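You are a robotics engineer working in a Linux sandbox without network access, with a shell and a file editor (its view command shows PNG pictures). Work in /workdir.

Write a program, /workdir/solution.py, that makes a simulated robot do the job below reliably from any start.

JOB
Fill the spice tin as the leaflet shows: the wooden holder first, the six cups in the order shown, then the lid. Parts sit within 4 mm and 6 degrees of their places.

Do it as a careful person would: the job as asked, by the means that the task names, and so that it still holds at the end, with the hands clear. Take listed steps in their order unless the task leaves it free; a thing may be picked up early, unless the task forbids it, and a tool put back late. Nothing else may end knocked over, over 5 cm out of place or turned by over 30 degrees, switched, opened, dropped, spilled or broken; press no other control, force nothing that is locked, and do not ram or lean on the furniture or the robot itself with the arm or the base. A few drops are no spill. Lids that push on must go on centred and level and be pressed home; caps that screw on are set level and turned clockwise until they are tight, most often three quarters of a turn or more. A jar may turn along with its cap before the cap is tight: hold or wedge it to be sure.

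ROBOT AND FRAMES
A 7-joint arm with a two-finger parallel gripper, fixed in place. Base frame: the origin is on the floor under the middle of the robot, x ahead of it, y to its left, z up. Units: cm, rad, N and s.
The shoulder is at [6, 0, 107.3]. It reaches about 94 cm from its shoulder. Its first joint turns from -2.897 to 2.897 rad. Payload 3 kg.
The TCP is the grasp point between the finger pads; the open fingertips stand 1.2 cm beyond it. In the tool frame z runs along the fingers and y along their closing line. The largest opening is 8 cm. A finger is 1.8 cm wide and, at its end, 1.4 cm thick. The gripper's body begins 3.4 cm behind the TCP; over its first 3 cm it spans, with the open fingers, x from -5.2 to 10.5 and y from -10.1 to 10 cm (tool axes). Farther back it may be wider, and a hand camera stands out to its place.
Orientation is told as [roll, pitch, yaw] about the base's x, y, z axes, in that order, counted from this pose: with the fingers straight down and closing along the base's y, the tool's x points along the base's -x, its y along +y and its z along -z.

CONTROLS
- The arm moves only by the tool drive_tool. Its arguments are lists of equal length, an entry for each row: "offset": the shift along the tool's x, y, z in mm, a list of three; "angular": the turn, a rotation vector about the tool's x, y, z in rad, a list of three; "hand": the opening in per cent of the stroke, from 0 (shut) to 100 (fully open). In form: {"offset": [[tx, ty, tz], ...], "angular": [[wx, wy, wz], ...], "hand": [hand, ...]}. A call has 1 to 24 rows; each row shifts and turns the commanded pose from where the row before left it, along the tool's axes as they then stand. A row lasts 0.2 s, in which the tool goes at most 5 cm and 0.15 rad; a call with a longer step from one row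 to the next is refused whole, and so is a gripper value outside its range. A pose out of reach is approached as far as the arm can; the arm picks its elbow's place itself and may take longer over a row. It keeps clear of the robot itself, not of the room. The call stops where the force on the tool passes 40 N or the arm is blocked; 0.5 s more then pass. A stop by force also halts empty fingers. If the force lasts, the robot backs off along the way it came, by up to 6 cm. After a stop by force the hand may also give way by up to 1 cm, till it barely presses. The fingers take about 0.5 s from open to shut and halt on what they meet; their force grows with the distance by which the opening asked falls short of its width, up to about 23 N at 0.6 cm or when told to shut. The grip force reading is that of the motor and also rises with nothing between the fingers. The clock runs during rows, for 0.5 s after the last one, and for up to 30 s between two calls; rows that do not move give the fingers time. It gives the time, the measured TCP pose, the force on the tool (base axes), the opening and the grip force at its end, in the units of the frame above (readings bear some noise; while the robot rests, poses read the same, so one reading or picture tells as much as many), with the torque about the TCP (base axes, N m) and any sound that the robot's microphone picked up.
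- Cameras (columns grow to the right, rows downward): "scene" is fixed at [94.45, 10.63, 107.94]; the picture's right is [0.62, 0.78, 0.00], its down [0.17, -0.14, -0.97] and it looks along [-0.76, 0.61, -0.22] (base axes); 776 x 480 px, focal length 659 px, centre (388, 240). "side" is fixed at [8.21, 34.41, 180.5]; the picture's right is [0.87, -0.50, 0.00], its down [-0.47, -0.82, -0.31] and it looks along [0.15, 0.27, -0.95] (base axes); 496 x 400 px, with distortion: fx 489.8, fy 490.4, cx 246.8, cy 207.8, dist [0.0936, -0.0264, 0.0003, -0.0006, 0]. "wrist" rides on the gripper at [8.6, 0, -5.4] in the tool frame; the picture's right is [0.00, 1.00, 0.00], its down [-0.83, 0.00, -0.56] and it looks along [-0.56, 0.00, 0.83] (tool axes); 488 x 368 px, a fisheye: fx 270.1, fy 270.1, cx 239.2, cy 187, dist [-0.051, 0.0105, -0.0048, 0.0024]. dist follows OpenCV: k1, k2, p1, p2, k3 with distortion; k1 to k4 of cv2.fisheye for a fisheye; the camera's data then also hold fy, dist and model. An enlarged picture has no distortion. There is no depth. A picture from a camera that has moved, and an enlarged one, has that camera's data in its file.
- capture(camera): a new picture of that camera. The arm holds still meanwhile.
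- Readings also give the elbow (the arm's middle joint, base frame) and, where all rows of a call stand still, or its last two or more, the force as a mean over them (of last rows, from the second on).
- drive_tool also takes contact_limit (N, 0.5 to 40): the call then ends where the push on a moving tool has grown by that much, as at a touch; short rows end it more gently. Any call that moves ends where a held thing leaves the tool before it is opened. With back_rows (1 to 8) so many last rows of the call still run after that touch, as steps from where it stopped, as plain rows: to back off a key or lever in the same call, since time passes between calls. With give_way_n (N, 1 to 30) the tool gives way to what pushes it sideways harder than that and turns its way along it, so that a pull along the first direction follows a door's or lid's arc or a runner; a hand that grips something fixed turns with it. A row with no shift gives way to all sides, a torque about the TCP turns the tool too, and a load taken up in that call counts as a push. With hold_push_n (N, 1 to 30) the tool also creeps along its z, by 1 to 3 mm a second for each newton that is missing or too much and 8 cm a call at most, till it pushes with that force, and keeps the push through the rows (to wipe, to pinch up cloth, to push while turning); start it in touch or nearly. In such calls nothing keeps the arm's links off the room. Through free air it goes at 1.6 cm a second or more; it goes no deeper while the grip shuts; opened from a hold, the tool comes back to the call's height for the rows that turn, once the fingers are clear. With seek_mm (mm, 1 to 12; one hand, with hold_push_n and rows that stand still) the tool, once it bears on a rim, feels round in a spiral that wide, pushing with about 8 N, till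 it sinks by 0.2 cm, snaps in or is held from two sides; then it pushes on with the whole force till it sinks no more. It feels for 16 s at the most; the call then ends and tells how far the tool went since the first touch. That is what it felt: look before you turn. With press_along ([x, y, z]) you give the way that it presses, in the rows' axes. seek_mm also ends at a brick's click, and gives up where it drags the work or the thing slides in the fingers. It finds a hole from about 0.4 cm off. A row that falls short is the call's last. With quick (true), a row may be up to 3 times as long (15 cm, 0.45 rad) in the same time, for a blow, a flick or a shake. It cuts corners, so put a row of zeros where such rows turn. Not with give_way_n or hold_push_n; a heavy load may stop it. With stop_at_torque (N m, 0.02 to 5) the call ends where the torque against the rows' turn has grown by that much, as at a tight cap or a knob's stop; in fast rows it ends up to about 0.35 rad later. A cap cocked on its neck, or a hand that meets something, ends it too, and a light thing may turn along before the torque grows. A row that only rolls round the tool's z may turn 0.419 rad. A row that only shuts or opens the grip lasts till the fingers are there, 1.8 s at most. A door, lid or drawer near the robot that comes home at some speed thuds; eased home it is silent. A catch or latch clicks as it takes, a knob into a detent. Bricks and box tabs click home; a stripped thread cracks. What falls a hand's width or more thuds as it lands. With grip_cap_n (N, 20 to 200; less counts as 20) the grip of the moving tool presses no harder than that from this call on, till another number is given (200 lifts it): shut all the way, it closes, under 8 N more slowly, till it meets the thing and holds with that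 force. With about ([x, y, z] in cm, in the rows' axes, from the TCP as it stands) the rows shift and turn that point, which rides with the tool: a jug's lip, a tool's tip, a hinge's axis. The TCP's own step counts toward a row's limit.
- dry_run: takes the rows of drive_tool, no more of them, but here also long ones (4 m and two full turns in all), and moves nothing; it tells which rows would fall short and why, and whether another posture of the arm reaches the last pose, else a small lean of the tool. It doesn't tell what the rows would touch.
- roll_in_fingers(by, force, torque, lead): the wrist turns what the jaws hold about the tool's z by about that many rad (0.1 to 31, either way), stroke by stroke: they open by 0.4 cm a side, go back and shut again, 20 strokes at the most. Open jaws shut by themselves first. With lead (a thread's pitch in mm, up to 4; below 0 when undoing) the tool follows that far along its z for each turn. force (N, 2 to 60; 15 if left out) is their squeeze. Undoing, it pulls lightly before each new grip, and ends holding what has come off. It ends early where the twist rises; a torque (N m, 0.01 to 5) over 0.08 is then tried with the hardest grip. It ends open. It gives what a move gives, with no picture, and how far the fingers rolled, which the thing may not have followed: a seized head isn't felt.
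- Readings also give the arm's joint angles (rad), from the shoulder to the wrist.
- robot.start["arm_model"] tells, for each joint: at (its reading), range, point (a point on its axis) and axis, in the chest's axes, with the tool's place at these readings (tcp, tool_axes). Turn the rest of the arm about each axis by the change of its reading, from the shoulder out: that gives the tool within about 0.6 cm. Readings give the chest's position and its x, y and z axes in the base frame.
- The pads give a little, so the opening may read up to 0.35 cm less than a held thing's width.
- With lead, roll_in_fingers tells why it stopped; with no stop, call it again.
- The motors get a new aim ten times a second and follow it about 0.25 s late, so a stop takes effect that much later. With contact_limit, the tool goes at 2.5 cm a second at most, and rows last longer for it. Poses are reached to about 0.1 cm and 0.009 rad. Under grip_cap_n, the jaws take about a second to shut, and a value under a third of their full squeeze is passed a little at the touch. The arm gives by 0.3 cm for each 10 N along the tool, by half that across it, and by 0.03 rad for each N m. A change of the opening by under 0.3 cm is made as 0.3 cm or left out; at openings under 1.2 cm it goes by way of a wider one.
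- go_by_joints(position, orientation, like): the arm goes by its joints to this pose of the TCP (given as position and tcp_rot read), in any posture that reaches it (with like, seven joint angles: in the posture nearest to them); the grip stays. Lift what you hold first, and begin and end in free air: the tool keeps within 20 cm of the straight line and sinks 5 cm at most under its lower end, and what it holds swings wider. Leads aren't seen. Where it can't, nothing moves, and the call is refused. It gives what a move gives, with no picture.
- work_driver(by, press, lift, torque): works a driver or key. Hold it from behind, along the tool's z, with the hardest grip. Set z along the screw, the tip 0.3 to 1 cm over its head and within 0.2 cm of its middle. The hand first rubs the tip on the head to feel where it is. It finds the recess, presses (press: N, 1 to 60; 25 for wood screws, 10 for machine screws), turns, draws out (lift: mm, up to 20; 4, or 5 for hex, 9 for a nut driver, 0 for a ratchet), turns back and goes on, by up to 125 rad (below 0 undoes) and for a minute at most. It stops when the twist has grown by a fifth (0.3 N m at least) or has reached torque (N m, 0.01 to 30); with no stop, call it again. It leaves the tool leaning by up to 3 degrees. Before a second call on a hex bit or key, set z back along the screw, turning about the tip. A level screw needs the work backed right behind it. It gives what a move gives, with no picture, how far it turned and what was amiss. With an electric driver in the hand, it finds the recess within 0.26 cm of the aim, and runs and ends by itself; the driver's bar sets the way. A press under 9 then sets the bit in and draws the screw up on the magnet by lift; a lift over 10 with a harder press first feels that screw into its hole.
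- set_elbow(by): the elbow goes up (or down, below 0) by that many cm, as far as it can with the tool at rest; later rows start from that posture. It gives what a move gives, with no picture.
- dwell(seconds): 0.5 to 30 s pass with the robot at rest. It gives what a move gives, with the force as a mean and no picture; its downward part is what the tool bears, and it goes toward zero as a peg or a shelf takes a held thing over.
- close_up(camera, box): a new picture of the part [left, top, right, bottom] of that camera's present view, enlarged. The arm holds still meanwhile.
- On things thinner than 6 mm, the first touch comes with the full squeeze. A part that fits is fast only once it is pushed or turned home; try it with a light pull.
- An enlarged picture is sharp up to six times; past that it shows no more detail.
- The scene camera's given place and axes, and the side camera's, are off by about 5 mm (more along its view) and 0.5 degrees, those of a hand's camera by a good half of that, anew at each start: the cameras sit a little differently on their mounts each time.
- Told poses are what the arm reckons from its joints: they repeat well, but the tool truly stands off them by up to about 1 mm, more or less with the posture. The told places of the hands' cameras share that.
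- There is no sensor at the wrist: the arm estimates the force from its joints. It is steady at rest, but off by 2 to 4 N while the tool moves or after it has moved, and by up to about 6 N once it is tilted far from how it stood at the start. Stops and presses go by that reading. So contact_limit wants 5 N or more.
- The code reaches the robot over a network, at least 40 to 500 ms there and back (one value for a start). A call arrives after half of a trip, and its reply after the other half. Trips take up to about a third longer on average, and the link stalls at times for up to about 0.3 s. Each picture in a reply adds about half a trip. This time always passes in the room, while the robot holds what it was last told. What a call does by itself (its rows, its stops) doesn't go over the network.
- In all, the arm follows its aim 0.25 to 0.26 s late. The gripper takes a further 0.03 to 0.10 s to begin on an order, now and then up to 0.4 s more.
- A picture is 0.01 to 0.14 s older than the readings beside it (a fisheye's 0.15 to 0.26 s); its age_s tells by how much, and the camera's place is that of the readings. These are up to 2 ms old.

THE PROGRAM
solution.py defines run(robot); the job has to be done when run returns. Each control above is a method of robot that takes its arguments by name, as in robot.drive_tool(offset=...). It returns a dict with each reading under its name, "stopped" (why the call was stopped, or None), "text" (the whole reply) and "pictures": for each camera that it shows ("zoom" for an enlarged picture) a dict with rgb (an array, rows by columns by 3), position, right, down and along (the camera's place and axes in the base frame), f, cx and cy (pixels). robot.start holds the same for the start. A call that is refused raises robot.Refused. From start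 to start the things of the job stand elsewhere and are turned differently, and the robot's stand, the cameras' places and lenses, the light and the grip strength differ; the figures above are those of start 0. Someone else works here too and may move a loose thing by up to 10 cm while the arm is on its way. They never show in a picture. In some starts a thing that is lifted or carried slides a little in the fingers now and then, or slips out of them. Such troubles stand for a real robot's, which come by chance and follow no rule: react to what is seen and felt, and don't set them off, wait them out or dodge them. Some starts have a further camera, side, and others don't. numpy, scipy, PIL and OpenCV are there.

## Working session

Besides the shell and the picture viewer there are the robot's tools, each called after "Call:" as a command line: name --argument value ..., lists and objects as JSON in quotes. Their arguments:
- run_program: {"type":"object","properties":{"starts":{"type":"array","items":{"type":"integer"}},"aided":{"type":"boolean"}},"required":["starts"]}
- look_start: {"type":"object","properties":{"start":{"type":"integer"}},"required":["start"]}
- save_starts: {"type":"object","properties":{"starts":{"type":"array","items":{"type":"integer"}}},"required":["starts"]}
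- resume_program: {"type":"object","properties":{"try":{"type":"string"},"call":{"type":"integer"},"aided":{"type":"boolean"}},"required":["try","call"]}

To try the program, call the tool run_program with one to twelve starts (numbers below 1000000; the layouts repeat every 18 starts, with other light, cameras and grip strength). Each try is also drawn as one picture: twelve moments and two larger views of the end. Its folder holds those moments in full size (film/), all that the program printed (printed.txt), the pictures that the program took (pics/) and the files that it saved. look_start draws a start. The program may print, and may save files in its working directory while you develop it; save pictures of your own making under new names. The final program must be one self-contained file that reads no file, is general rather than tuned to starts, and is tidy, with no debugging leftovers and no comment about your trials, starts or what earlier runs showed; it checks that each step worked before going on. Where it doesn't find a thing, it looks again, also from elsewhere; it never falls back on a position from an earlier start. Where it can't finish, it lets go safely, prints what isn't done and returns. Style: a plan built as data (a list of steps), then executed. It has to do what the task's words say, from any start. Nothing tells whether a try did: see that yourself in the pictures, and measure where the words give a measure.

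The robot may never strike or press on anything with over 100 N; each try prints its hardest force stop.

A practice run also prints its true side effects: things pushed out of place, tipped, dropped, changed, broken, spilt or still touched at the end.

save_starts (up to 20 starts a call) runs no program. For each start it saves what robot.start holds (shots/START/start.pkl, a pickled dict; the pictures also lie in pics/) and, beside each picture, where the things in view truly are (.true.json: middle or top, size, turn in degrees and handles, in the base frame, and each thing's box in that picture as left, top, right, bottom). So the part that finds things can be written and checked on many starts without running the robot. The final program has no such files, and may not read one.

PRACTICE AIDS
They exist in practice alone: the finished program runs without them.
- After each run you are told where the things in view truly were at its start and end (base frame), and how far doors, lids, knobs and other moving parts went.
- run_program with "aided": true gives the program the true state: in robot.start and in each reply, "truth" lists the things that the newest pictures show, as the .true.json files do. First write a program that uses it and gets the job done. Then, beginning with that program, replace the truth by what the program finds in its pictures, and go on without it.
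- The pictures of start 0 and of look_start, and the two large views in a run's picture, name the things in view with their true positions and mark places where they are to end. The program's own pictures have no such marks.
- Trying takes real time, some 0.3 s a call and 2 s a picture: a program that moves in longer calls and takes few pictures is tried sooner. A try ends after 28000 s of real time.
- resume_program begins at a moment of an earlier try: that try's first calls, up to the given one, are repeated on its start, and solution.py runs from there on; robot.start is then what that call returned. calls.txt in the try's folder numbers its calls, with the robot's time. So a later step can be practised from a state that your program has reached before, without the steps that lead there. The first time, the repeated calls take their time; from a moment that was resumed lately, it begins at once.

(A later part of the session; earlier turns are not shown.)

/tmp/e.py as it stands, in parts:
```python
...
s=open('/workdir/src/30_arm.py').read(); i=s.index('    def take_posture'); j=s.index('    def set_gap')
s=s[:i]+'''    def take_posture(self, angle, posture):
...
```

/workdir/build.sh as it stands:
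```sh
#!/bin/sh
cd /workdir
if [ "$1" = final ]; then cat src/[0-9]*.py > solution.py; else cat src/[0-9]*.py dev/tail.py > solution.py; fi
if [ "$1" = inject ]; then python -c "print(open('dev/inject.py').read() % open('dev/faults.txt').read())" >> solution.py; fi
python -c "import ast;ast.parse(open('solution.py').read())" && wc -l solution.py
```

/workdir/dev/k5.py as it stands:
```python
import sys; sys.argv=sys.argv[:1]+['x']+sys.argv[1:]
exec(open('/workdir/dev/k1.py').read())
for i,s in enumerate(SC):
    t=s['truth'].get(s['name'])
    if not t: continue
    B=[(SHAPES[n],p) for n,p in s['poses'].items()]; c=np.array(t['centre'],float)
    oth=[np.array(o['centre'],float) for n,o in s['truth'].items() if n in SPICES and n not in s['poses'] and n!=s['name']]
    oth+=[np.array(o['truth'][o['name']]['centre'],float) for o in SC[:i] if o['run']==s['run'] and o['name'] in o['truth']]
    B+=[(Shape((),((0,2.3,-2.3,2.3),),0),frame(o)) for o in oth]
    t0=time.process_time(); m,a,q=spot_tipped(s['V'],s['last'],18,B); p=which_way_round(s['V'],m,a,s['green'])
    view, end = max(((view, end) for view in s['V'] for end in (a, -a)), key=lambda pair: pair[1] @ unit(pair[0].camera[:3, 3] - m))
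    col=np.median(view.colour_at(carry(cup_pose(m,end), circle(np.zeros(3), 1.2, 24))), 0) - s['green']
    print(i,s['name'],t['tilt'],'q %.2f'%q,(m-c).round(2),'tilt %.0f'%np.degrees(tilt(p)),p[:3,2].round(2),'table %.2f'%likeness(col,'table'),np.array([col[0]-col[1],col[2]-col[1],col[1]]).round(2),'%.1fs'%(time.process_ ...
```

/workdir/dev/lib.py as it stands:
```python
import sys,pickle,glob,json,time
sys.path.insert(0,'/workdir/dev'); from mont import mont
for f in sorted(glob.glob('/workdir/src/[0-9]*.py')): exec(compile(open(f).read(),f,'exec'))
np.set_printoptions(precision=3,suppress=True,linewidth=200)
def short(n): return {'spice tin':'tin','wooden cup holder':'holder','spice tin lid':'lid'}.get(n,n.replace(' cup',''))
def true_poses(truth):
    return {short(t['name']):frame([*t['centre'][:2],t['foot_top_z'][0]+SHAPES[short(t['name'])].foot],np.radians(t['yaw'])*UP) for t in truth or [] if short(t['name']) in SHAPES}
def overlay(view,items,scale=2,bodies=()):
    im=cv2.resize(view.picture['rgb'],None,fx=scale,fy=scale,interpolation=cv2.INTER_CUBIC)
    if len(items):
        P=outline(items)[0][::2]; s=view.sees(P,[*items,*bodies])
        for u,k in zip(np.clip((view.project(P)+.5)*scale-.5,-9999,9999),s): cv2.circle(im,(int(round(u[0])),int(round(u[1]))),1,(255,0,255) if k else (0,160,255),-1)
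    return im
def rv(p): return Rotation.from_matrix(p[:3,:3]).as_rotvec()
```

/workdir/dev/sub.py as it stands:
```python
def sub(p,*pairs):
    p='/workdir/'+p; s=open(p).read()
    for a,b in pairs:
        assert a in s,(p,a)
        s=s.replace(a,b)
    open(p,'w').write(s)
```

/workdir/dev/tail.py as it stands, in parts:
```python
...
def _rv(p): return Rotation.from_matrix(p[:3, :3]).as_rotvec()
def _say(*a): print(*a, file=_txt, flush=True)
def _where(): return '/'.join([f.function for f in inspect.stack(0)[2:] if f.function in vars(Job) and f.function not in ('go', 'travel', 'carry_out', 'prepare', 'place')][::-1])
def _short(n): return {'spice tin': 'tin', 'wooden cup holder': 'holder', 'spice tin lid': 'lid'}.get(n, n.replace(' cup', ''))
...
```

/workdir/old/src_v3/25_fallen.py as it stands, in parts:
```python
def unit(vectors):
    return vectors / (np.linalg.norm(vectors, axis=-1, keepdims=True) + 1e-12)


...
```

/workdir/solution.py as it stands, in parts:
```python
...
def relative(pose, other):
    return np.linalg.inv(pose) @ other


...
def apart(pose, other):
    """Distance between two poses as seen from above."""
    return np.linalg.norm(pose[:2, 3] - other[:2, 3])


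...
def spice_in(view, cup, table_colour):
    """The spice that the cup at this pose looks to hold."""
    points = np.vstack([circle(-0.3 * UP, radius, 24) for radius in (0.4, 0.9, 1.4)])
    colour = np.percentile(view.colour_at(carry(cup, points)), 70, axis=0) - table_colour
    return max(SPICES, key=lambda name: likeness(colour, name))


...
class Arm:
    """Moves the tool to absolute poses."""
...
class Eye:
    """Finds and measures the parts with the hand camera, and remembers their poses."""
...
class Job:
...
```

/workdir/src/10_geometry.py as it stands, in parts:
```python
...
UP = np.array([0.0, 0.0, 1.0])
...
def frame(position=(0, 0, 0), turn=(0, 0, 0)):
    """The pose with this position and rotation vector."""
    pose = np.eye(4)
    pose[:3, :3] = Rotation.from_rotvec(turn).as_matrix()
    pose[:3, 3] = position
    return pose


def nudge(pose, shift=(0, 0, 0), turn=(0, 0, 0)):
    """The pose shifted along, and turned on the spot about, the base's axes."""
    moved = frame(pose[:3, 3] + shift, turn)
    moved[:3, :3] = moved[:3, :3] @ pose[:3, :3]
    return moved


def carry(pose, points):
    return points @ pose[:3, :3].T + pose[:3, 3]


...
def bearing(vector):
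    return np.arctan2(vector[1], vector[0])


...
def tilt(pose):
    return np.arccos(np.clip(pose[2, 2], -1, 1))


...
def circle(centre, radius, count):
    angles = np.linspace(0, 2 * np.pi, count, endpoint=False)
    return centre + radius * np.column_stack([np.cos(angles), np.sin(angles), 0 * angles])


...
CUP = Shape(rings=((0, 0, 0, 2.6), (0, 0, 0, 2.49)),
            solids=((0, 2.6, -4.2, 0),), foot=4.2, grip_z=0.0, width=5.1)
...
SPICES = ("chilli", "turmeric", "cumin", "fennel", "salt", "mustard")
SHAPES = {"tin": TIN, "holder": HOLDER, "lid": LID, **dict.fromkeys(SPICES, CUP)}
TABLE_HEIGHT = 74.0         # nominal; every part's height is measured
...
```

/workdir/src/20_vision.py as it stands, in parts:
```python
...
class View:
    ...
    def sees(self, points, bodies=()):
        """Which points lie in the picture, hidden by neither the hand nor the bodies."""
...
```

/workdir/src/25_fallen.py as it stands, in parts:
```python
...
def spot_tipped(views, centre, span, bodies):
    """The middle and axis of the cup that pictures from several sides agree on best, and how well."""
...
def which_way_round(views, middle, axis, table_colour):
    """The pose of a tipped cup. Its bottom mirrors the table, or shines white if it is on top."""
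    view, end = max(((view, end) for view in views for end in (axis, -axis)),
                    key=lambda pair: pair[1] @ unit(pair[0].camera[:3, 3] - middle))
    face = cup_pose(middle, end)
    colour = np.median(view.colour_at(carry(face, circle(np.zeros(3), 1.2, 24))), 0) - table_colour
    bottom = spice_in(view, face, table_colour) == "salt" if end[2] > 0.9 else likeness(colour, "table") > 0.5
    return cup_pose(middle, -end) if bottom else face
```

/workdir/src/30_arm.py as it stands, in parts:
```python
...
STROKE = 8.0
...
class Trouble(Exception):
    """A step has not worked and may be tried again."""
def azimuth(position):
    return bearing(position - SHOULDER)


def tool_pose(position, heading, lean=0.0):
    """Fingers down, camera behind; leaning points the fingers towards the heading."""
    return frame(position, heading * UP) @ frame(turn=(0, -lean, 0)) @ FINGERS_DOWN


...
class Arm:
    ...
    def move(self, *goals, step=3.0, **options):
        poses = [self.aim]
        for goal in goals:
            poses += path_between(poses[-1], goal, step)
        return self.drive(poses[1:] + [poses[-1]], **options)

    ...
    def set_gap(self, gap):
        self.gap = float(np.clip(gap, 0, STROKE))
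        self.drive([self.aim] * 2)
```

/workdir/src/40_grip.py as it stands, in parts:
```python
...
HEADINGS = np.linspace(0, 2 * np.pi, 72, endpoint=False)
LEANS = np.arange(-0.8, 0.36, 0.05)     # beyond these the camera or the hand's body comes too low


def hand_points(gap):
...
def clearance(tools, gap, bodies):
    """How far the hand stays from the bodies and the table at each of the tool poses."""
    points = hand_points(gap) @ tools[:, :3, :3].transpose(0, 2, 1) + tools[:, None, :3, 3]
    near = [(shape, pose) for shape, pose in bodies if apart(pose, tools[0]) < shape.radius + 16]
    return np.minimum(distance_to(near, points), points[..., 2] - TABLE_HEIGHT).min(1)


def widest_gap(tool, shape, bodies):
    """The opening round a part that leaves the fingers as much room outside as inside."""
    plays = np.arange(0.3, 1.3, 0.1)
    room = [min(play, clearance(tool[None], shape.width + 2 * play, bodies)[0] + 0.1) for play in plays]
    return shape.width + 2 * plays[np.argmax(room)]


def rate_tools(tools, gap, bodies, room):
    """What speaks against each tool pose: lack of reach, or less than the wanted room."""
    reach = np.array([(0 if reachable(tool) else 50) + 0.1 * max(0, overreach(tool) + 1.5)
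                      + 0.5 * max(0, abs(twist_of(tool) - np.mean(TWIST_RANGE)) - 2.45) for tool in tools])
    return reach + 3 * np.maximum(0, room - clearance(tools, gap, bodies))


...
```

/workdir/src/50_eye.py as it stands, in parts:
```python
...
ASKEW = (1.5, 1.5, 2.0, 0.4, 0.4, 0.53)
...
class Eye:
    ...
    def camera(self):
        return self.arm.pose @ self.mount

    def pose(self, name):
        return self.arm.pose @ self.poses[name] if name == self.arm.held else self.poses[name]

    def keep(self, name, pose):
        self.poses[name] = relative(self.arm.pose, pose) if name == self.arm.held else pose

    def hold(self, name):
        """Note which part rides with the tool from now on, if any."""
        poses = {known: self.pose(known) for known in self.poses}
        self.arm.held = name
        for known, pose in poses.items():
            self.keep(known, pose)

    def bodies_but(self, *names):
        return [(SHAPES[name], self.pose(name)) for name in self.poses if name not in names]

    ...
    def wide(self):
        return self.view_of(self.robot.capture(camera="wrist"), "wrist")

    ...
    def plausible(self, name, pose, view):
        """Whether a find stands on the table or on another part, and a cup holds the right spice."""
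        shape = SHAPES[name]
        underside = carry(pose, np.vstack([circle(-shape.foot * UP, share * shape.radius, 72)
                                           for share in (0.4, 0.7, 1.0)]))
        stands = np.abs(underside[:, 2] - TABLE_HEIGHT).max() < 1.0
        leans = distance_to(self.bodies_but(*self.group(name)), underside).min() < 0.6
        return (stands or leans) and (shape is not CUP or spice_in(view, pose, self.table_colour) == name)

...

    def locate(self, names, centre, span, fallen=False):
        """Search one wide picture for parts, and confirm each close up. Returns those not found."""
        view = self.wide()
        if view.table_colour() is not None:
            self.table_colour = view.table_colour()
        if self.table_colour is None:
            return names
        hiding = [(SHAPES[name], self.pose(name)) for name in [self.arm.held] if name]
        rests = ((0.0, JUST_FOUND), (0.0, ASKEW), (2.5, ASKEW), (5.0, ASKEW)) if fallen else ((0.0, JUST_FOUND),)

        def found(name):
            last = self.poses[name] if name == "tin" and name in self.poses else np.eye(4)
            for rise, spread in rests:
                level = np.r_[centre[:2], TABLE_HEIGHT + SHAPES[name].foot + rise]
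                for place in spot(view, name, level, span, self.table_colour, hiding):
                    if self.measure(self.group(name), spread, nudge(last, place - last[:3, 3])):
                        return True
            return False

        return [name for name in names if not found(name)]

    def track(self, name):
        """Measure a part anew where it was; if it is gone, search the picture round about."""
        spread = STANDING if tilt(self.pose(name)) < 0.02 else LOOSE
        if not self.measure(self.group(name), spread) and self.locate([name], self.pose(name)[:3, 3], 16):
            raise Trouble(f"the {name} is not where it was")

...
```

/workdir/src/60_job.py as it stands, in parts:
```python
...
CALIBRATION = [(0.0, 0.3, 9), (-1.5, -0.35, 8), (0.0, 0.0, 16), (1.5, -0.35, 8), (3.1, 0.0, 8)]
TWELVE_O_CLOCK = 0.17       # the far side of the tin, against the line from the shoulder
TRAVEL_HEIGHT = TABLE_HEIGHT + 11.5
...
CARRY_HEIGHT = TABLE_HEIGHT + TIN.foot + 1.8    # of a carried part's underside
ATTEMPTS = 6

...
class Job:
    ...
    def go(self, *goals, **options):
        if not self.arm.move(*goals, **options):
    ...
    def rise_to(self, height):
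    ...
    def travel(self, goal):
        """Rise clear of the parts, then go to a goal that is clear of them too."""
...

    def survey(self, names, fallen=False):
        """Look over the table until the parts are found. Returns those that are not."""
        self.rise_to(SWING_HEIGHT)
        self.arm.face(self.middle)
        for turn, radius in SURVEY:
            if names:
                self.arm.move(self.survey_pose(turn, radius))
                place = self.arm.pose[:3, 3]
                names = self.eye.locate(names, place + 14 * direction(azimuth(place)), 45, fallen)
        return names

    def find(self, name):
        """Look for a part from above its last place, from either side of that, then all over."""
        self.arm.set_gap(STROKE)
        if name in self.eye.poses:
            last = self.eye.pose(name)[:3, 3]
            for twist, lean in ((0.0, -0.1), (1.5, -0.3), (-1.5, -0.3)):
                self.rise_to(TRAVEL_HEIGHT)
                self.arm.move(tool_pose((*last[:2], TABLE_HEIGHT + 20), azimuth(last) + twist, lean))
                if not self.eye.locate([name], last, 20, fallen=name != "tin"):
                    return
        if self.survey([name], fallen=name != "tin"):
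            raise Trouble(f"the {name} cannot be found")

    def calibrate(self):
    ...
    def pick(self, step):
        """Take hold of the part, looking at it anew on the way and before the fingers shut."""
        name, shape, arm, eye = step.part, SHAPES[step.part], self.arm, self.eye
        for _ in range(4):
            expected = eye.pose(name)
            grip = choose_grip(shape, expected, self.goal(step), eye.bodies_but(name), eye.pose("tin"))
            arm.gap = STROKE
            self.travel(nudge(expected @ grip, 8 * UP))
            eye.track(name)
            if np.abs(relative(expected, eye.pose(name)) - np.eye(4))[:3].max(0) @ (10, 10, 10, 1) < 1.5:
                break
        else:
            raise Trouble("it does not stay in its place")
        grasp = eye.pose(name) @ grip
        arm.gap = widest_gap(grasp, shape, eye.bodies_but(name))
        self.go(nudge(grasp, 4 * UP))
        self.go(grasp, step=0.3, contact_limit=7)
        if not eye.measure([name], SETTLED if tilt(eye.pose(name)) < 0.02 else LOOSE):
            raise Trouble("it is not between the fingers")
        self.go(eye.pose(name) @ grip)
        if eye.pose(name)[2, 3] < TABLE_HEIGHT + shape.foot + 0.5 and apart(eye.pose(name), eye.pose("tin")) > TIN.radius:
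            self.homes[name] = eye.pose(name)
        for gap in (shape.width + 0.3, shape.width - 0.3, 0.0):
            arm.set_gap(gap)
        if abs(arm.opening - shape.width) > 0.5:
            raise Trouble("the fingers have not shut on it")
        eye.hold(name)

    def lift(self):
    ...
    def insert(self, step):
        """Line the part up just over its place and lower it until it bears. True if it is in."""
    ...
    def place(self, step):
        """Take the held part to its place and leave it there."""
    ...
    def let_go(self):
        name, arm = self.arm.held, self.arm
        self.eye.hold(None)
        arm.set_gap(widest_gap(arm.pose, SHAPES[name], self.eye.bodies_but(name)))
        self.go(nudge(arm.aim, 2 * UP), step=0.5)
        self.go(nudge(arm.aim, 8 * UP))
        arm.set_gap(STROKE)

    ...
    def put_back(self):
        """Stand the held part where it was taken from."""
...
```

```bash
cd /workdir && python - <<'E'
import sys; sys.path.insert(0,'dev')
from sub import sub
sub('src/25_fallen.py',('''    view, end = max(((view, end) for view in views for end in (axis, -axis)),
                    key=lambda pair: pair[1] @ unit(pair[0].camera[:3, 3] - middle))
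''','''    def facing(view, end):
        return view.sees(circle(middle, CUP.radius, 12)).mean() * end @ unit(view.camera[:3, 3] - middle)

    view, end = max(((view, end) for view in views for end in (axis, -axis)), key=lambda pair: facing(*pair))
'''))
open('src/40_grip.py','a').write('''

def choose_righting(pose, bodies):
    """The tool's pose to take a tipped cup by its wall, and the lean that then rights it most."""
    axis, (least, most) = pose[:3, 2], RIGHTING_LEANS
    centre = carry(pose, (1.5 * axis[2] - CUP.foot / 2) * UP)
    turn = min(tilt(pose), most - least)
    options = [(tool_pose(centre, heading + behind, first) @ frame(-0.6 * UP), first, last)
               for heading in (HEADINGS if axis[2] < -0.97 else [bearing(axis)])
               for lean in np.linspace(least, most - turn, 5)
               for behind, first, last in ((0.0, lean, lean + turn), (np.pi, lean + turn, lean))]
    tools, firsts, lasts = map(np.array, zip(*options))
    costs = rate_tools(tools, CUP.width + 1.4, bodies, 0.8) + firsts ** 2 + lasts ** 2
    if costs.min() >= 50:
        raise Trouble("it has tipped over out of reach")
    return tools[costs.argmin()], lasts[costs.argmin()]
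''')
sub('src/40_grip.py',('''comes too low
''','''comes too low
RIGHTING_LEANS = (-0.8, 0.45)
'''))
sub('src/50_eye.py',('''    def track(self, name):''','''    def locate_tipped(self, name, views):
        """Search pictures from several sides of a cup's last place for it, lying any way."""
        middle, axis, score = spot_tipped(views, self.pose(name)[:3, 3], 18, self.bodies_but(name))
        if score < 0.33:
            raise Trouble(f"the {name} cannot be found")
        self.keep(name, which_way_round(views, middle, axis, self.table_colour))

    def track(self, name):'''))
sub('src/60_job.py',('''TWELVE_O_CLOCK =''','''# How to look at the place where a part was last seen: twist and lean.
LOOKS = [(0.0, -0.1), (1.5, -0.3), (-1.5, -0.3), (3.1, -0.3)]
TWELVE_O_CLOCK ='''),('ATTEMPTS = 6','ATTEMPTS = 8'),
('''    def find(self, name):
        """Look for a part from above its last place, from either side of that, then all over."""
        self.arm.set_gap(STROKE)
        if name in self.eye.poses:
            last = self.eye.pose(name)[:3, 3]
            for twist, lean in ((0.0, -0.1), (1.5, -0.3), (-1.5, -0.3)):
                self.rise_to(TRAVEL_HEIGHT)
                self.arm.move(tool_pose((*last[:2], TABLE_HEIGHT + 20), azimuth(last) + twist, lean))
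                if not self.eye.locate([name], last, 20, fallen=name != "tin"):
                    return
        if self.survey([name], fallen=name != "tin"):
            raise Trouble(f"the {name} cannot be found")
''','''    def look_round(self, name):
        """Take the camera to each side of a part's last place in turn; yields that place."""
        last = self.eye.pose(name)[:3, 3]
        for twist, lean in LOOKS:
            self.rise_to(TRAVEL_HEIGHT)
            self.arm.move(tool_pose((*last[:2], TABLE_HEIGHT + 20), azimuth(last) + twist, lean))
            yield last

    def find(self, name):
        """Look for a part round its last place, then all over. A cup not found so may have tipped."""
        known, fallen = name in self.eye.poses, name != "tin"
        self.arm.set_gap(STROKE)
        if known and any(not self.eye.locate([name], last, 20, fallen) for last in self.look_round(name)):
            return
        if not self.survey([name], fallen):
            return
        if name in SPICES and name in self.homes:
            self.right(name)
            raise Trouble("it had tipped over")
        raise Trouble(f"the {name} cannot be found")

    def right(self, name):
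        """Take a tipped cup, turn it towards upright, and set it down where it first stood."""
        eye = self.eye
        eye.locate_tipped(name, [eye.wide() for _ in self.look_round(name)])
        grasp, lean = choose_righting(eye.pose(name), eye.bodies_but(name))
        self.travel(nudge(grasp, 9 * UP))
        self.reach_round(name, grasp)
        self.shut_on(name)
        eye.poses[name] = np.linalg.inv(tool_pose(-1.0 * UP, 0.0, lean))
        self.put_back()
'''),
('''        grasp = eye.pose(name) @ grip
        arm.gap = widest_gap(grasp, shape, eye.bodies_but(name))
        self.go(nudge(grasp, 4 * UP))
        self.go(grasp, step=0.3, contact_limit=7)
''','''        self.reach_round(name, eye.pose(name) @ grip)
'''),
('''        for gap in (shape.width + 0.3, shape.width - 0.3, 0.0):
            arm.set_gap(gap)
        if abs(arm.opening - shape.width) > 0.5:
            raise Trouble("the fingers have not shut on it")
        eye.hold(name)
''','''        self.shut_on(name)

    def reach_round(self, name, grasp):
        self.arm.gap = widest_gap(grasp, SHAPES[name], self.eye.bodies_but(name))
        self.go(nudge(grasp, 4 * UP))
        self.go(grasp, step=0.3, contact_limit=7)

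    def shut_on(self, name):
        width = SHAPES[name].width
        for gap in (width + 0.3, width - 0.3, 0.0):
            self.arm.set_gap(gap)
        if abs(self.arm.opening - width) > 0.5:
            raise Trouble("the fingers have not shut on it")
        self.eye.hold(name)
'''))
E
python dev/k5.py | cut -c1-90; sed -n '/def put_back/,/def carry_out/p' src/60_job.py
```

```text
0 chilli 90 q 0.47 [-0.04  0.04 -0.  ] tilt 90 [-1.   -0.09  0.  ] table 0.98 [-0.02 -0.02
1 turmeric 0 q 0.76 [ 0.13 -0.03 -0.  ] tilt 0 [-0. -0.  1.] table 0.00 [ 0.48 -1.05 -0.12
2 salt 0 q 0.70 [-0.16 -0.15  0.33] tilt 172 [-0.12 -0.05 -0.99] table 0.05 [0.16 0.11 0.0
3 mustard 49 q 0.57 [0.08 0.01 0.24] tilt 50 [ 0.12 -0.76  0.64] table 0.02 [ 0.2   0.14 -
4 chilli 180 q 0.53 [ 0.05  0.13 -0.  ] tilt 180 [-0.  0. -1.] table 0.03 [0.17 0.16 0.67]
8 chilli 90 q 0.47 [-0.1   0.03 -0.  ] tilt 90 [-1.   -0.05  0.  ] table 0.99 [-0.01 -0.  
9 turmeric 90 q 0.48 [-0.03 -0.07  0.04] tilt 89 [ 0.9  -0.43  0.02] table 0.98 [-0.03  0.
10 fennel 0 q 0.59 [-0.05 -0.09  0.05] tilt 1 [-0.01 -0.01  1.  ] table 0.01 [ 0.03 -0.36 
11 salt 50 q 0.52 [-0.02 -0.07 -0.25] tilt 47 [-0.57 -0.46  0.68] table 0.05 [ 0.16  0.12 
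12 chilli 0 q 0.74 [-0.03 -0.05  0.15] tilt 3 [ 0.06 -0.    1.  ] table 0.00 [ 1.14 -0.01 
13 turmeric 37 q 0.36 [ 0.01  0.09 -0.23] tilt 39 [-0.48  0.4   0.78] table 0.00 [ 0.47 -1
14 salt 180 q 0.53 [-0.    0.14 -0.  ] tilt 180 [-0. -0. -1.] table 0.01 [ 0.17  0.11 -3.4
15 mustard 180 q 0.63 [-0.08  0.09 -0.  ] tilt 180 [ 0.  0. -1.] table 0.03 [0.16 0.16 0.7
    def put_back(self):
        """Stand the held part where it was taken from."""
        name = self.arm.held
        rise = (CARRY_HEIGHT - TABLE_HEIGHT) * UP
        tool = self.tool_for(name, self.homes.get(name, self.eye.pose(name)))
        self.arm.move(nudge(self.arm.aim, (tool[2, 3] - self.arm.aim[2, 3]) * UP + rise), nudge(tool, rise))
        self.arm.move(nudge(tool, -1.0 * UP), step=0.2, contact_limit=7)
        self.let_go()

    def free_hand(self):
        """Whatever has happened, end with the hand empty, open and over the parts."""
        try:
            if self.arm.held and self.arm.opening > 1.0:
                self.put_back()
        except Trouble:
            pass
        self.eye.hold(None)
        if self.arm.gap == 0.0 and self.arm.opening > 1.0:
            self.arm.set_gap(self.arm.opening + 0.6)
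        self.rise_to(TRAVEL_HEIGHT + 3)
        self.arm.set_gap(STROKE)

    def carry_out(self, step):
```

```bash
cd /workdir && cat > dev/drop2.py <<'E'

# ======== cups let go near the rim, with recovery (development only)
import os, re
_START = int((re.findall(r'start(\d+)', os.getcwd()) or [0])[-1])
_rng = np.random.default_rng(_START)
_radii = dict(zip(_rng.permutation(SPICES), _rng.uniform(9.5, 12.5, 3)))
_drive2 = Arm.drive; _JOB = []
_init = Job.__init__
def _i(self, robot): _init(self, robot); _JOB.append(self)
Job.__init__ = _i
def _d2(self, poses, **o):
    if self.held in _radii and _where() == 'bring' and len(poses) > 2:
        r = _radii.pop(self.held); tin = _JOB[0].eye.pose('tin')
        k = next((i for i, p in enumerate(poses) if apart(p, tin) < r), len(poses) - 1)
        poses = poses[:k + 2]
        if len(poses) > 22: _drive2(self, poses[:-22], **o); poses = poses[-22:]
        steps = [relative(a, b) for a, b in zip([self.aim] + poses, poses)]
        hand = [0.0] * (len(steps) - 2) + [100 * 6.6 / 8] * 2
        self.reading = self.robot.drive_tool(offset=[(10 * s[:3, 3]).tolist() for s in steps], angular=[_rv(s).tolist() for s in steps], hand=hand)
        self.aim = self.pose; _say('DROP', self.held, r); name = self.held
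        _JOB[0].eye.hold(None); self.gap = 6.6
        raise Trouble('injected drop')
    return _drive2(self, poses, **o)
Arm.drive = _d2
E
cat >> dev/tail.py <<'E'
_tipped = Eye.locate_tipped
def _t(self, name, views):
    pickle.dump(dict(name=name, last=self.pose(name)[:3, 3], views=[dict(pic=v.picture, camera=v.camera, tool=v.tool, opening=v.opening) for v in views], truth=_S['truth'], poses=dict(self.poses), green=self.table_colour), open('tipped%d.pkl' % len(_log), 'wb'))
    _tipped(self, name, views); p = self.pose(name); tr = _S['truth'].get(name)
    _say('TIPPED', name, carry(p, -2.1 * UP), 'tilt %.0f' % np.degrees(tilt(p)), 'TRUE', tr and (tr['centre'], tr['tilt']))
Eye.locate_tipped = _t
E
sed -i "s/'go', 'travel', 'carry_out', 'prepare', 'place'/'go', 'travel', 'carry_out', 'prepare', 'place', 'reach_round', 'shut_on', 'look_round', 'rise_to'/" dev/tail.py
./build.sh && cat dev/drop2.py >> solution.py
```

```text
1277 solution.py
```

Call:
run_program --starts '[60,61,62,63]' --aided true

```text
start 60: the program ran to its end; ended at 1022 s after 547 calls; force stops 0; side effects: none; picture: runs/028_start60/film.png
truly, at the start (base frame, cm): spice tin middle [13.3, 67.0, 76.6], turned 84.0 degrees; wooden cup holder middle [-13.3, 67.4, 76.1], turned -37.0 degrees; turmeric cup middle [31.2, 50.1, 76.1], turned 101.0 degrees; chilli cup middle [-14.5, 49.0, 76.1], turned 114.0 degrees; fennel cup middle [47.5, 51.5, 76.1], turned 1.0 degrees; cumin cup middle [14.2, 48.6, 76.1], turned -98.0 degrees; mustard cup middle [22.5, 48.5, 76.1], turned -56.0 degrees; salt cup middle [-3.5, 48.4, 76.1], turned 88.0 degrees; spice tin lid middle [40.7, 68.1, 75.6], turned 99.0 degrees
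truly, at the end (base frame, cm): spice tin middle [13.3, 67.0, 76.6], turned 84.0 degrees; wooden cup holder middle [13.3, 67.0, 76.5], turned -56.0 degrees; turmeric cup middle [19.5, 67.4, 76.5], turned 30.0 degrees; chilli cup middle [16.0, 72.6, 76.5], turned 94.0 degrees; fennel cup middle [9.9, 72.3, 76.5], turned 74.0 degrees; cumin cup middle [7.2, 66.6, 76.5], turned 10.0 degrees; mustard cup middle [10.5, 61.6, 76.5], turned 12.0 degrees; salt cup middle [16.7, 62.0, 76.5], turned 108.0 degrees; spice tin lid middle [13.2, 66.9, 80.2], turned 122.0 degrees
chilli: injected drop
salt: injected drop
mustard: injected drop
mustard: it had tipped over
The tin is filled and its lid is on.

start 61: the program ran to its end; ended at 1374 s after 641 calls; force stops 0; side effects: none; picture: runs/028_start61/film.png
truly, at the start (base frame, cm): spice tin middle [23.0, 66.5, 76.6], turned 180.0 degrees; wooden cup holder middle [0.6, 62.2, 76.1], turned 93.0 degrees; turmeric cup middle [36.2, 48.1, 76.1], turned 94.0 degrees; chilli cup middle [-3.6, 45.8, 76.1], turned 95.0 degrees; fennel cup middle [47.9, 48.5, 76.1], turned -133.0 degrees; cumin cup middle [19.8, 51.4, 76.1], turned 117.0 degrees; mustard cup middle [29.0, 50.3, 76.1], turned -171.0 degrees; salt cup middle [3.8, 45.2, 76.1], turned -169.0 degrees; spice tin lid middle [45.9, 68.1, 75.6], turned -173.0 degrees
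truly, at the end (base frame, cm): spice tin middle [23.0, 66.5, 76.6], turned 180.0 degrees; wooden cup holder middle [23.0, 66.6, 76.5], turned 55.0 degrees; turmeric cup middle [29.2, 66.1, 76.5], turned 39.0 degrees; chilli cup middle [26.5, 71.7, 76.5], turned 27.0 degrees; fennel cup middle [31.7, 54.9, 76.6], turned 56.0 degrees; cumin cup middle [16.8, 67.1, 76.5], turned -147.0 degrees; mustard cup middle [28.9, 50.4, 76.1], turned -172.0 degrees; salt cup middle [3.8, 45.2, 76.1], turned -169.0 degrees; spice tin lid middle [46.0, 68.1, 75.6], turned -173.0 degrees
chilli: injected drop
fennel: injected drop
fennel: the arm was stopped (stopped in row 13: the force on the tool changed by as much as was asked; the commanded pose now lies on the row's line, as far along as the tool got)
fennel: the arm was stopped (stopped in row 13: the force on the tool changed by as much as was asked; the commanded pose now lies on the row's line, as far along as the tool got)
fennel: the arm was stopped (stopped in row 9: the force on the tool changed by as much as was asked; the commanded pose now lies on the row's line, as far along as the tool got)
fennel: the arm was stopped (stopped in row 9: the force on the tool changed by as much as was asked; the commanded pose now lies on the row's line, as far along as the tool got)
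fennel: the arm was stopped (stopped in row 9: the force on the tool changed by as much as was asked; the commanded pose now lies on the row's line, as far along as the tool got)
fennel: the arm was stopped (stopped in row 8: the force on the tool changed by as much as was asked; the commanded pose now lies on the row's line, as far along as the tool got)
fennel: the arm was stopped (stopped in row 9: the force on the tool changed by as much as was asked; the commanded pose now lies on the row's line, as far along as the tool got)
Stopped: the fennel is not in its place after 8 attempts. Not done: fennel, salt, mustard, lid

start 62: the program ran to its end; ended at 1076 s after 581 calls; force stops 0; side effects: none; picture: runs/028_start62/film.png
truly, at the start (base frame, cm): spice tin middle [70.1, 41.5, 76.6], turned -48.0 degrees; wooden cup holder middle [54.1, 69.5, 76.1], turned -100.0 degrees; turmeric cup middle [76.2, 6.1, 76.1], turned 66.0 degrees; chilli cup middle [39.0, 55.9, 76.1], turned 15.0 degrees; fennel cup middle [68.9, 19.6, 76.1], turned 28.0 degrees; cumin cup middle [51.8, 32.7, 76.1], turned 139.0 degrees; mustard cup middle [61.2, 24.3, 76.1], turned 4.0 degrees; salt cup middle [42.6, 42.1, 76.1], turned 34.0 degrees; spice tin lid middle [89.2, 26.4, 75.6], turned -137.0 degrees
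truly, at the end (base frame, cm): spice tin middle [70.1, 41.5, 76.6], turned -48.0 degrees; wooden cup holder middle [70.1, 41.5, 76.5], turned -108.0 degrees; turmeric cup middle [76.2, 6.1, 76.1], turned 66.0 degrees; chilli cup middle [40.5, 54.4, 76.6], turned -135.0 degrees; fennel cup middle [68.9, 19.6, 76.1], turned 28.0 degrees; cumin cup middle [51.8, 32.7, 76.1], turned 139.0 degrees; mustard cup middle [61.2, 24.3, 76.1], turned 4.0 degrees; salt cup middle [42.6, 42.1, 76.1], turned 34.0 degrees; spice tin lid middle [89.2, 26.4, 75.6], turned -137.0 degrees
chilli: injected drop
chilli: the chilli is not where it was
chilli: it had tipped over
chilli: the chilli is not where it was
chilli: it has tipped over out of reach
chilli: the chilli is not where it was
chilli: the chilli is not where it was
chilli: the chilli is not where it was
Stopped: the chilli is not in its place after 8 attempts. Not done: chilli, turmeric, cumin, fennel, salt, mustard, lid

start 63: the program ran to its end; ended at 1239 s after 746 calls; force stops 0; side effects: none; picture: runs/028_start63/film.png
truly, at the start (base frame, cm): spice tin middle [26.2, 63.4, 76.6], turned 174.0 degrees; wooden cup holder middle [0.8, 58.8, 76.1], turned -174.0 degrees; turmeric cup middle [35.8, 45.9, 76.1], turned -2.0 degrees; chilli cup middle [-3.2, 42.3, 76.1], turned 178.0 degrees; fennel cup middle [51.4, 41.8, 76.1], turned 49.0 degrees; cumin cup middle [17.5, 43.1, 76.1], turned -74.0 degrees; mustard cup middle [26.0, 47.5, 76.1], turned 169.0 degrees; salt cup middle [6.3, 43.1, 76.1], turned 26.0 degrees; spice tin lid middle [52.0, 61.6, 75.6], turned 173.0 degrees
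truly, at the end (base frame, cm): spice tin middle [26.2, 63.4, 76.6], turned 174.0 degrees; wooden cup holder middle [26.2, 63.6, 76.5], turned 172.0 degrees; turmeric cup middle [32.3, 62.7, 76.5], turned -75.0 degrees; chilli cup middle [30.0, 68.5, 76.5], turned 130.0 degrees; fennel cup middle [23.9, 69.4, 76.5], turned -162.0 degrees; cumin cup middle [20.1, 64.4, 76.5], turned 65.0 degrees; mustard cup middle [22.3, 58.8, 76.5], turned 53.0 degrees; salt cup middle [28.5, 57.9, 76.5], turned 33.0 degrees; spice tin lid middle [26.0, 63.4, 80.2], turned -164.0 degrees
cumin: injected drop
cumin: it had tipped over
fennel: injected drop
fennel: it had tipped over
fennel: the fennel is not where it was
fennel: it had tipped over
mustard: injected drop
The tin is filled and its lid is on.
```

```bash
cd /workdir && for s in 60 61 62 63; do echo == $s; grep -E 'DROP|TIPPED|TROUBLE|mv \S*right' runs/028_start$s/dev.txt | sed -E 's/stopped in row ([0-9]+).*/STOP \1/; s/err \[[^]]*\]//; s/j3.*j7 \S+//' | grep -E 'DROP|TIPPED|TROUBLE|contact' | cut -c1-190 | head -24; done
```

```text
== 60
DROP chilli 12.089869877052736
TROUBLE injected drop
DROP salt 12.47147456390464
TROUBLE injected drop
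DROP mustard 11.151590505359712
TROUBLE injected drop
TIPPED mustard [20.82 45.16 76.1 ] tilt 180 TRUE ([20.8, 45.2, 76.1], 180)
     mv find/right t848 n17 {'contact_limit': 7} to [21.26 45.19 77.98] tw -1.25 lean -0.80  0.007 F [ 1.7 -1.1  3.2] op 7.5    
     mv find/right/put_back t865 n43 {'contact_limit': 7} to [22.48 48.54 78.05] tw -1.59 lean 0.45  0.005 F [ 0.1 -1.9 -0.8] op 5.08   STOP 10
TROUBLE it had tipped over
== 61
DROP chilli 12.491805703955489
TROUBLE injected drop
DROP fennel 10.801258379481785
TROUBLE injected drop
TIPPED fennel [31.51 54.71 76.63] tilt 89 TRUE ([31.6, 54.7, 76.6], 90)
     mv find/right t429 n17 {'contact_limit': 7} to [31.84 54.6  78.51] tw 1.42 lean 0.45  0.004 F [-0.3  0.1  2.2] op 6.71   STOP 13
TROUBLE the arm was stopped (STOP 13
TIPPED fennel [31.57 54.66 76.6 ] tilt 90 TRUE ([31.6, 54.7, 76.6], 90)
     mv find/right t580 n17 {'contact_limit': 7} to [31.83 54.56 78.51] tw 1.41 lean 0.45  0.003 F [0.  0.3 1.4] op 6.29   STOP 13
TROUBLE the arm was stopped (STOP 13
TIPPED fennel [31.75 54.93 76.61] tilt 90 TRUE ([31.7, 54.9, 76.6], 90)
     mv find/right t732 n17 {'contact_limit': 7} to [31.97 54.9  79.69] tw 1.41 lean 0.46  0.007 F [1.1 0.5 1.8] op 5.7   STOP 9
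TROUBLE the arm was stopped (STOP 9
TIPPED fennel [31.73 54.88 76.61] tilt 90 TRUE ([31.7, 54.9, 76.6], 90)
     mv find/right t929 n17 {'contact_limit': 7} to [32.07 54.71 79.69] tw 1.41 lean 0.45  0.002 F [-0.1  0.7  1.5] op 5.7   STOP 9
TROUBLE the arm was stopped (STOP 9
TIPPED fennel [31.62 54.83 76.6 ] tilt 90 TRUE ([31.7, 54.9, 76.6], 90)
     mv find/right t1072 n17 {'contact_limit': 7} to [31.97 54.76 79.69] tw 1.41 lean 0.45  0.004 F [-0.3  0.   1.7] op 5.7   STOP 9
TROUBLE the arm was stopped (STOP 9
TIPPED fennel [31.74 54.87 76.61] tilt 90 TRUE ([31.7, 54.9, 76.6], 90)
     mv find/right t1216 n17 {'contact_limit': 7} to [32.08 54.72 79.69] tw 1.41 lean 0.45  0.002 F [-1.1 -1.4  2.3] op 5.7   STOP 8
TROUBLE the arm was stopped (STOP 8
TIPPED fennel [31.72 54.88 76.62] tilt 90 TRUE ([31.7, 54.9, 76.6], 90)
     mv find/right t1364 n17 {'contact_limit': 7} to [32.02 54.83 79.68] tw 1.42 lean 0.45  0.002 F [-0.2  0.   2.1] op 5.7   STOP 9
== 62
DROP chilli 11.579709237523394
TROUBLE injected drop
TROUBLE the chilli is not where it was
TIPPED chilli [55.86 59.86 76.1 ] tilt 180 TRUE ([55.8, 59.9, 76.1], 180)
     mv find/right t403 n17 {'contact_limit': 7} to [55.77 60.06 78.2 ] tw -1.49 lean 0.45  0.004 F [-0.4  1.8 -1.3] op 7.5    
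     mv find/right/put_back t424 n43 {'contact_limit': 7} to [39.18 55.87 77.85] tw 1.32 lean -0.81  0.008 F [-0.2  1.3 -3.6] op 5.07   STOP 13
TROUBLE it had tipped over
TROUBLE the chilli is not where it was
TIPPED chilli [81.42 58.45 76.1 ] tilt 180 TRUE ([40.5, 54.4, 76.6], 90)
TROUBLE it has tipped over out of reach
TROUBLE the chilli is not where it was
TROUBLE the chilli is not where it was
TROUBLE the chilli is not where it was
== 63
DROP cumin 10.01698431744861
TROUBLE injected drop
TIPPED cumin [16.92 52.02 76.6 ] tilt 90 TRUE ([16.9, 52.1, 76.6], 90)
     mv find/right t476 n17 {'contact_limit': 7} to [16.76 51.7  76.92] tw 2.64 lean -0.80  0.005 F [-1.1 -2.1 -1.6] op 7.5    
     mv find/right/put_back t493 n43 {'contact_limit': 7} to [17.62 43.17 77.93] tw 2.88 lean 0.43  0.017 F [-3.9 -1.7  1.9] op 5.08   STOP 10
TROUBLE it had tipped over
DROP fennel 11.01586283666785
TROUBLE injected drop
TIPPED fennel [44.53 58.2  76.63] tilt 177 TRUE ([44.4, 58.3, 77.0], 180)
     mv find/right t697 n17 {'contact_limit': 7} to [44.79 58.22 78.62] tw 2.16 lean 0.45  0.003 F [-0.1 -0.1  0.9] op 7.5    
     mv find/right/put_back t716 n43 {'contact_limit': 7} to [51.35 41.84 78.01] tw -1.10 lean -0.80  0.007 F [ 0.1  0.1 -0.1] op 5.08   STOP 10
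TROUBLE it had tipped over
TROUBLE the fennel is not where it was
TIPPED fennel [50.16 43.51 76.6 ] tilt 90 TRUE ([50.2, 43.5, 76.6], 89)
     mv find/right t950 n17 {'contact_limit': 7} to [49.77 43.68 76.96] tw 2.01 lean -0.80  0.003 F [-4.1 -1.6 -0.4] op 7.5    
     mv find/right/put_back t971 n43 {'contact_limit': 7} to [51.32 41.87 77.26] tw -1.18 lean 0.45  0.003 F [-2.3 -0.5  2. ] op 5.12   STOP 14
TROUBLE it had tipped over
DROP mustard 10.101137325796927
TROUBLE injected drop
```

```bash
cd /workdir && cat dev/see.py; grep -nE 'chil.* OK|TROUBLE|TIPPED' runs/028_start62/dev.txt | cut -c1-230 | sed -n '8,40p'; grep -nE ' fenn.* OK|TROUBLE|TIPPED' runs/028_start63/dev.txt | cut -c1-230 | sed -n '8,20p'
```

```text
exec(open('/workdir/dev/lib.py').read())
import functools
@functools.lru_cache(None)
def load(run,st): return pickle.load(open(glob.glob(f'/workdir/runs/{run}_start{st}/log.pkl')[0],'rb'))
def view_of(l): return View(l['pic'],l['camera'],l['tool'],l['opening'])
if __name__=='__main__' and len(sys.argv)>4:
  ims=[]
  for a in sys.argv[4:]:
    raw=a.endswith('r'); st,i=a.rstrip('r').split(':'); l=load(sys.argv[1],st)[int(i)]; v=view_of(l)
    im=overlay(v,[] if raw else [(SHAPES[n],l['m']@p) for n,p in l['group']],float(sys.argv[3]),[(SHAPES[n],p) for n,p in l['others']])
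    cv2.putText(im,'%s %s %s q%.2f'%(a,l['tag'],l['names'][:1],l['q']),(5,15),0,.5,(255,255,0),1); ims.append(im)
  mont(ims,'/tmp/a.png',int(sys.argv[2]),1)
197:TIPPED chilli [55.86 59.86 76.1 ] tilt 180 TRUE ([55.8, 59.9, 76.1], 180)
210:TROUBLE it had tipped over
262:#163 find/survey chil OK q [0.88, 0.54, 0.4, 0.91] at [70.61 45.81 79.28] d [-0.22  0.38  1.08] tilt [12.8 35. ] yaw -3.1 f1820 TRUE err [30.11 -8.59  2.18] tilt 90
266:TROUBLE the chilli is not where it was
410:TIPPED chilli [81.42 58.45 76.1 ] tilt 180 TRUE ([40.5, 54.4, 76.6], 90)
411:TROUBLE it has tipped over out of reach
441:#296 find/survey chil OK q [0.85, 0.51, 0.51, 0.9] at [71.68 45.22 79.37] d [ 0.92 -0.08  1.17] tilt [17.2 32.5] yaw -0.7 f1820 TRUE err [31.18 -9.18  2.27] tilt 90
445:TROUBLE the chilli is not where it was
487:#328 find/survey chil OK q [0.87, 0.25, 0.28, 0.84] at [68.87 42.91 82.1 ] d [-0.04  0.64  1.4 ] tilt [16.9 26. ] yaw -0.0 f1820 TRUE err [ 28.37 -11.49   5.  ] tilt 90
491:TROUBLE the chilli is not where it was
533:#361 find/survey chil OK q [0.79, 0.28, 0.27, 0.82] at [68.13 43.19 81.81] d [-0.75  1.01  1.11] tilt [12.6 30.2] yaw -2.5 f1820 TRUE err [ 27.63 -11.21   4.71] tilt 90
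537:TROUBLE the chilli is not where it was
358:TROUBLE injected drop
402:TIPPED fennel [44.53 58.2  76.63] tilt 177 TRUE ([44.4, 58.3, 77.0], 180)
415:TROUBLE it had tipped over
451:#260 find/survey fenn OK q [0.71, 0.59, 0.58, 0.73] at [46.1  44.49 78.46] d [ 3.07 -0.84 -2.24] tilt [ -7.8 -10.7] yaw 0.2 f790 TRUE err [-4.1   0.99  1.16] tilt 89
455:TROUBLE the fennel is not where it was
516:TIPPED fennel [50.16 43.51 76.6 ] tilt 90 TRUE ([50.2, 43.5, 76.6], 89)
529:TROUBLE it had tipped over
536:#303 survey fenn OK q [1.0] at [51.94 41.58 78.09] d [ 0.02 -0.03 -0.11] tilt [ 0. -0.] yaw 0.0 f1820 TRUE err [ 0.04 -0.02 -0.11] tilt 0
547:#310 find fenn OK q [1.0] at [51.96 41.53 78.16] d [ 0.02 -0.05 -0.04] tilt [0. 0.] yaw 0.0 f1519 TRUE err [ 0.06 -0.07 -0.04] tilt 0
549:#311 pick fenn OK q [1.0] at [51.93 41.53 78.16] d [-0.03  0.   -0.  ] tilt [0. 0.] yaw 0.0 f1019 TRUE err [ 0.03 -0.07 -0.04] tilt 0 inhand [0.47 0.09 7.97]
552:#312 pick fenn OK q [1.0] at [51.94 41.55 78.16] d [ 0.01  0.01 -0.  ] tilt [0. 0.] yaw 0.0 f692 TRUE err [ 0.04 -0.05 -0.04] tilt 0 inhand [ 0.44  0.01 -0.02]
558:#313 lift fenn OK q [0.88, 0.88, 0.87, 0.87] at [52.   41.5  85.05] d [ 0.05 -0.02 -0.  ] tilt [0. 0.] yaw -0.0 f598 TRUE err [-0.   -0.   -0.05] tilt 0 inhand [ 0.44 -0.01 -0.03]
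560:#314 bring fenn OK q [0.89, 0.9] at [23.87 69.3  85.07] d [-0. -0.  0.] tilt [0.3 0. ] yaw 0.0 f598 TRUE err [-0.03  0.   -0.03] tilt 0 inhand [ 0.44 -0.01 -0.03]
```

```bash
cd /workdir && python dev/see.py 028 3 0.9 62:163 62:328 63:260 $(grep -E '^#.* WIDE' runs/028_start61/dev.txt | awk '$2=="find"{print $1}' | tr -d '#' | tail -12 | head -3 | sed 's/^/61:/') 
```

```text
(no output)
```

View /tmp/a.png

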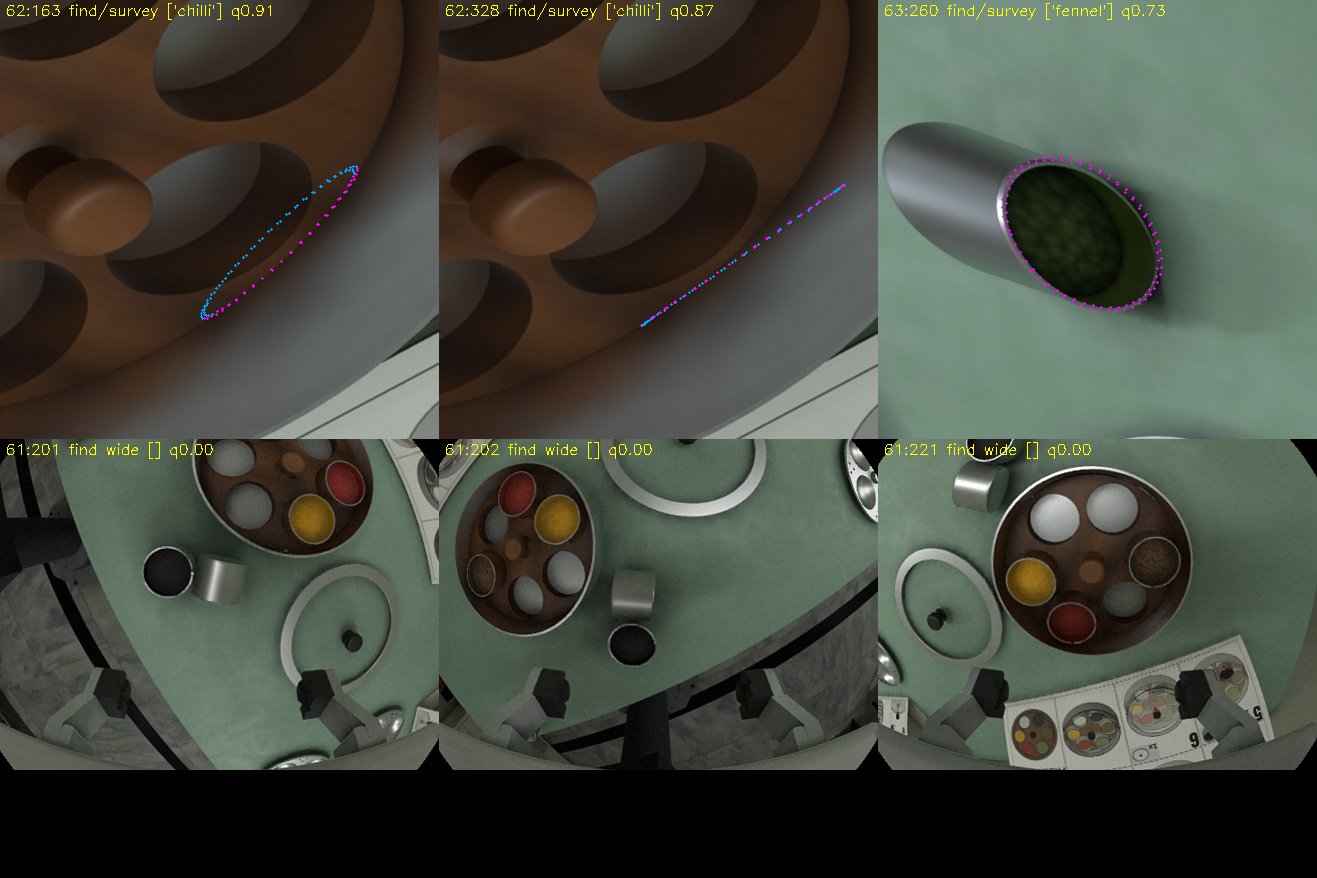

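```bash
cd /workdir && python - <<'E'
import sys,re; sys.path.insert(0,'dev')
from sub import sub
s=open('src/40_grip.py').read(); s=s[:s.index('def choose_righting')]+'''def choose_righting(pose, bodies):
    """How to take a tipped cup: the tool's pose, the width gripped, the lean to set it down with.

    Taken by its wall, it turns towards upright; where there is no room, it is moved by its ends.
    """
    axis, (least, most) = pose[:3, 2], RIGHTING_LEANS
    centre = carry(pose, (1.5 * axis[2] - CUP.foot / 2) * UP)
    turn = min(tilt(pose), most - least)
    options = [(tool_pose(centre, heading + behind, first) @ frame(-0.6 * UP), CUP.width, last, first ** 2 + last ** 2)
               for heading in (HEADINGS if axis[2] < -0.97 else [bearing(axis)])
               for lean in np.linspace(least, most - turn, 5)
               for behind, first, last in ((0.0, lean, lean + turn), (np.pi, lean + turn, lean))]
    if abs(axis[2]) < 0.2:
        options += [(tool_pose(centre + 1.4 * UP, bearing(axis) + side), CUP.foot, 0.0, 3.0) for side in (-1.57, 1.57)]
    costs = [cost + rate_tools(tool[None], width + 1.4, bodies, 0.8)[0] for tool, width, _, cost in options]
    if min(costs) >= 50:
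        raise Trouble("it has tipped over out of reach")
    return options[np.argmin(costs)][:3]
'''
open('src/40_grip.py','w').write(s)
sub('src/40_grip.py',('''def widest_gap(tool, shape, bodies):''','''def widest_gap(tool, width, bodies):'''),('clearance(tool[None], shape.width + 2 * play','clearance(tool[None], width + 2 * play'),('return shape.width + 2 * plays','return width + 2 * plays'))
sub('src/60_job.py',('''    def survey(self, names, fallen=False):''','''    def survey(self, names):'''),(', 45, fallen)',', 45)'),
('''        known, fallen = name in self.eye.poses, name != "tin"
        self.arm.set_gap(STROKE)
        if known and any(not self.eye.locate([name], last, 20, fallen) for last in self.look_round(name)):
            return
        if not self.survey([name], fallen):
            return
''','''        self.arm.set_gap(STROKE)
        for last in self.look_round(name) if name in self.eye.poses else ():
            if not self.eye.locate([name], last, 20, askew=name != "tin"):
                return
        if not self.survey([name]):
            return
'''),
('grasp, lean = choose_righting','grasp, width, lean = choose_righting'),
('''        self.reach_round(name, grasp)
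        self.shut_on(name)
''','''        self.reach_round(name, grasp, width)
        self.shut_on(name, width)
'''),
('self.reach_round(name, eye.pose(name) @ grip)','self.reach_round(name, eye.pose(name) @ grip, shape.width)'),
('''        self.shut_on(name)

    def reach_round(self, name, grasp):
        self.arm.gap = widest_gap(grasp, SHAPES[name], self''','''        self.shut_on(name, shape.width)

    def reach_round(self, name, grasp, width):
        self.arm.gap = widest_gap(grasp, width, self'''),
('''    def shut_on(self, name):
        width = SHAPES[name].width
''','''    def shut_on(self, name, width):
'''),('widest_gap(arm.pose, SHAPES[name], self','widest_gap(arm.pose, SHAPES[name].width, self'))
sub('src/50_eye.py',('span, fallen=False','span, askew=False'),('(5.0, ASKEW)) if fallen else','(5.0, ASKEW)) if askew else'),
('''        return (stands or leans) and (shape is not CUP or spice_in(view, pose, self.table_colour) == name)''',
'''        faces = pose[:3, 2] @ unit(view.camera - pose)[:3, 3] > 0.45
        return faces and (stands or leans) and (shape is not CUP or spice_in(view, pose, self.table_colour) == name)'''),
('unit(view.camera - pose)[:3, 3]','unit((view.camera - pose)[:3, 3])'))
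E
./build.sh && cat dev/drop2.py >> solution.py
```

```text
1281 solution.py
```

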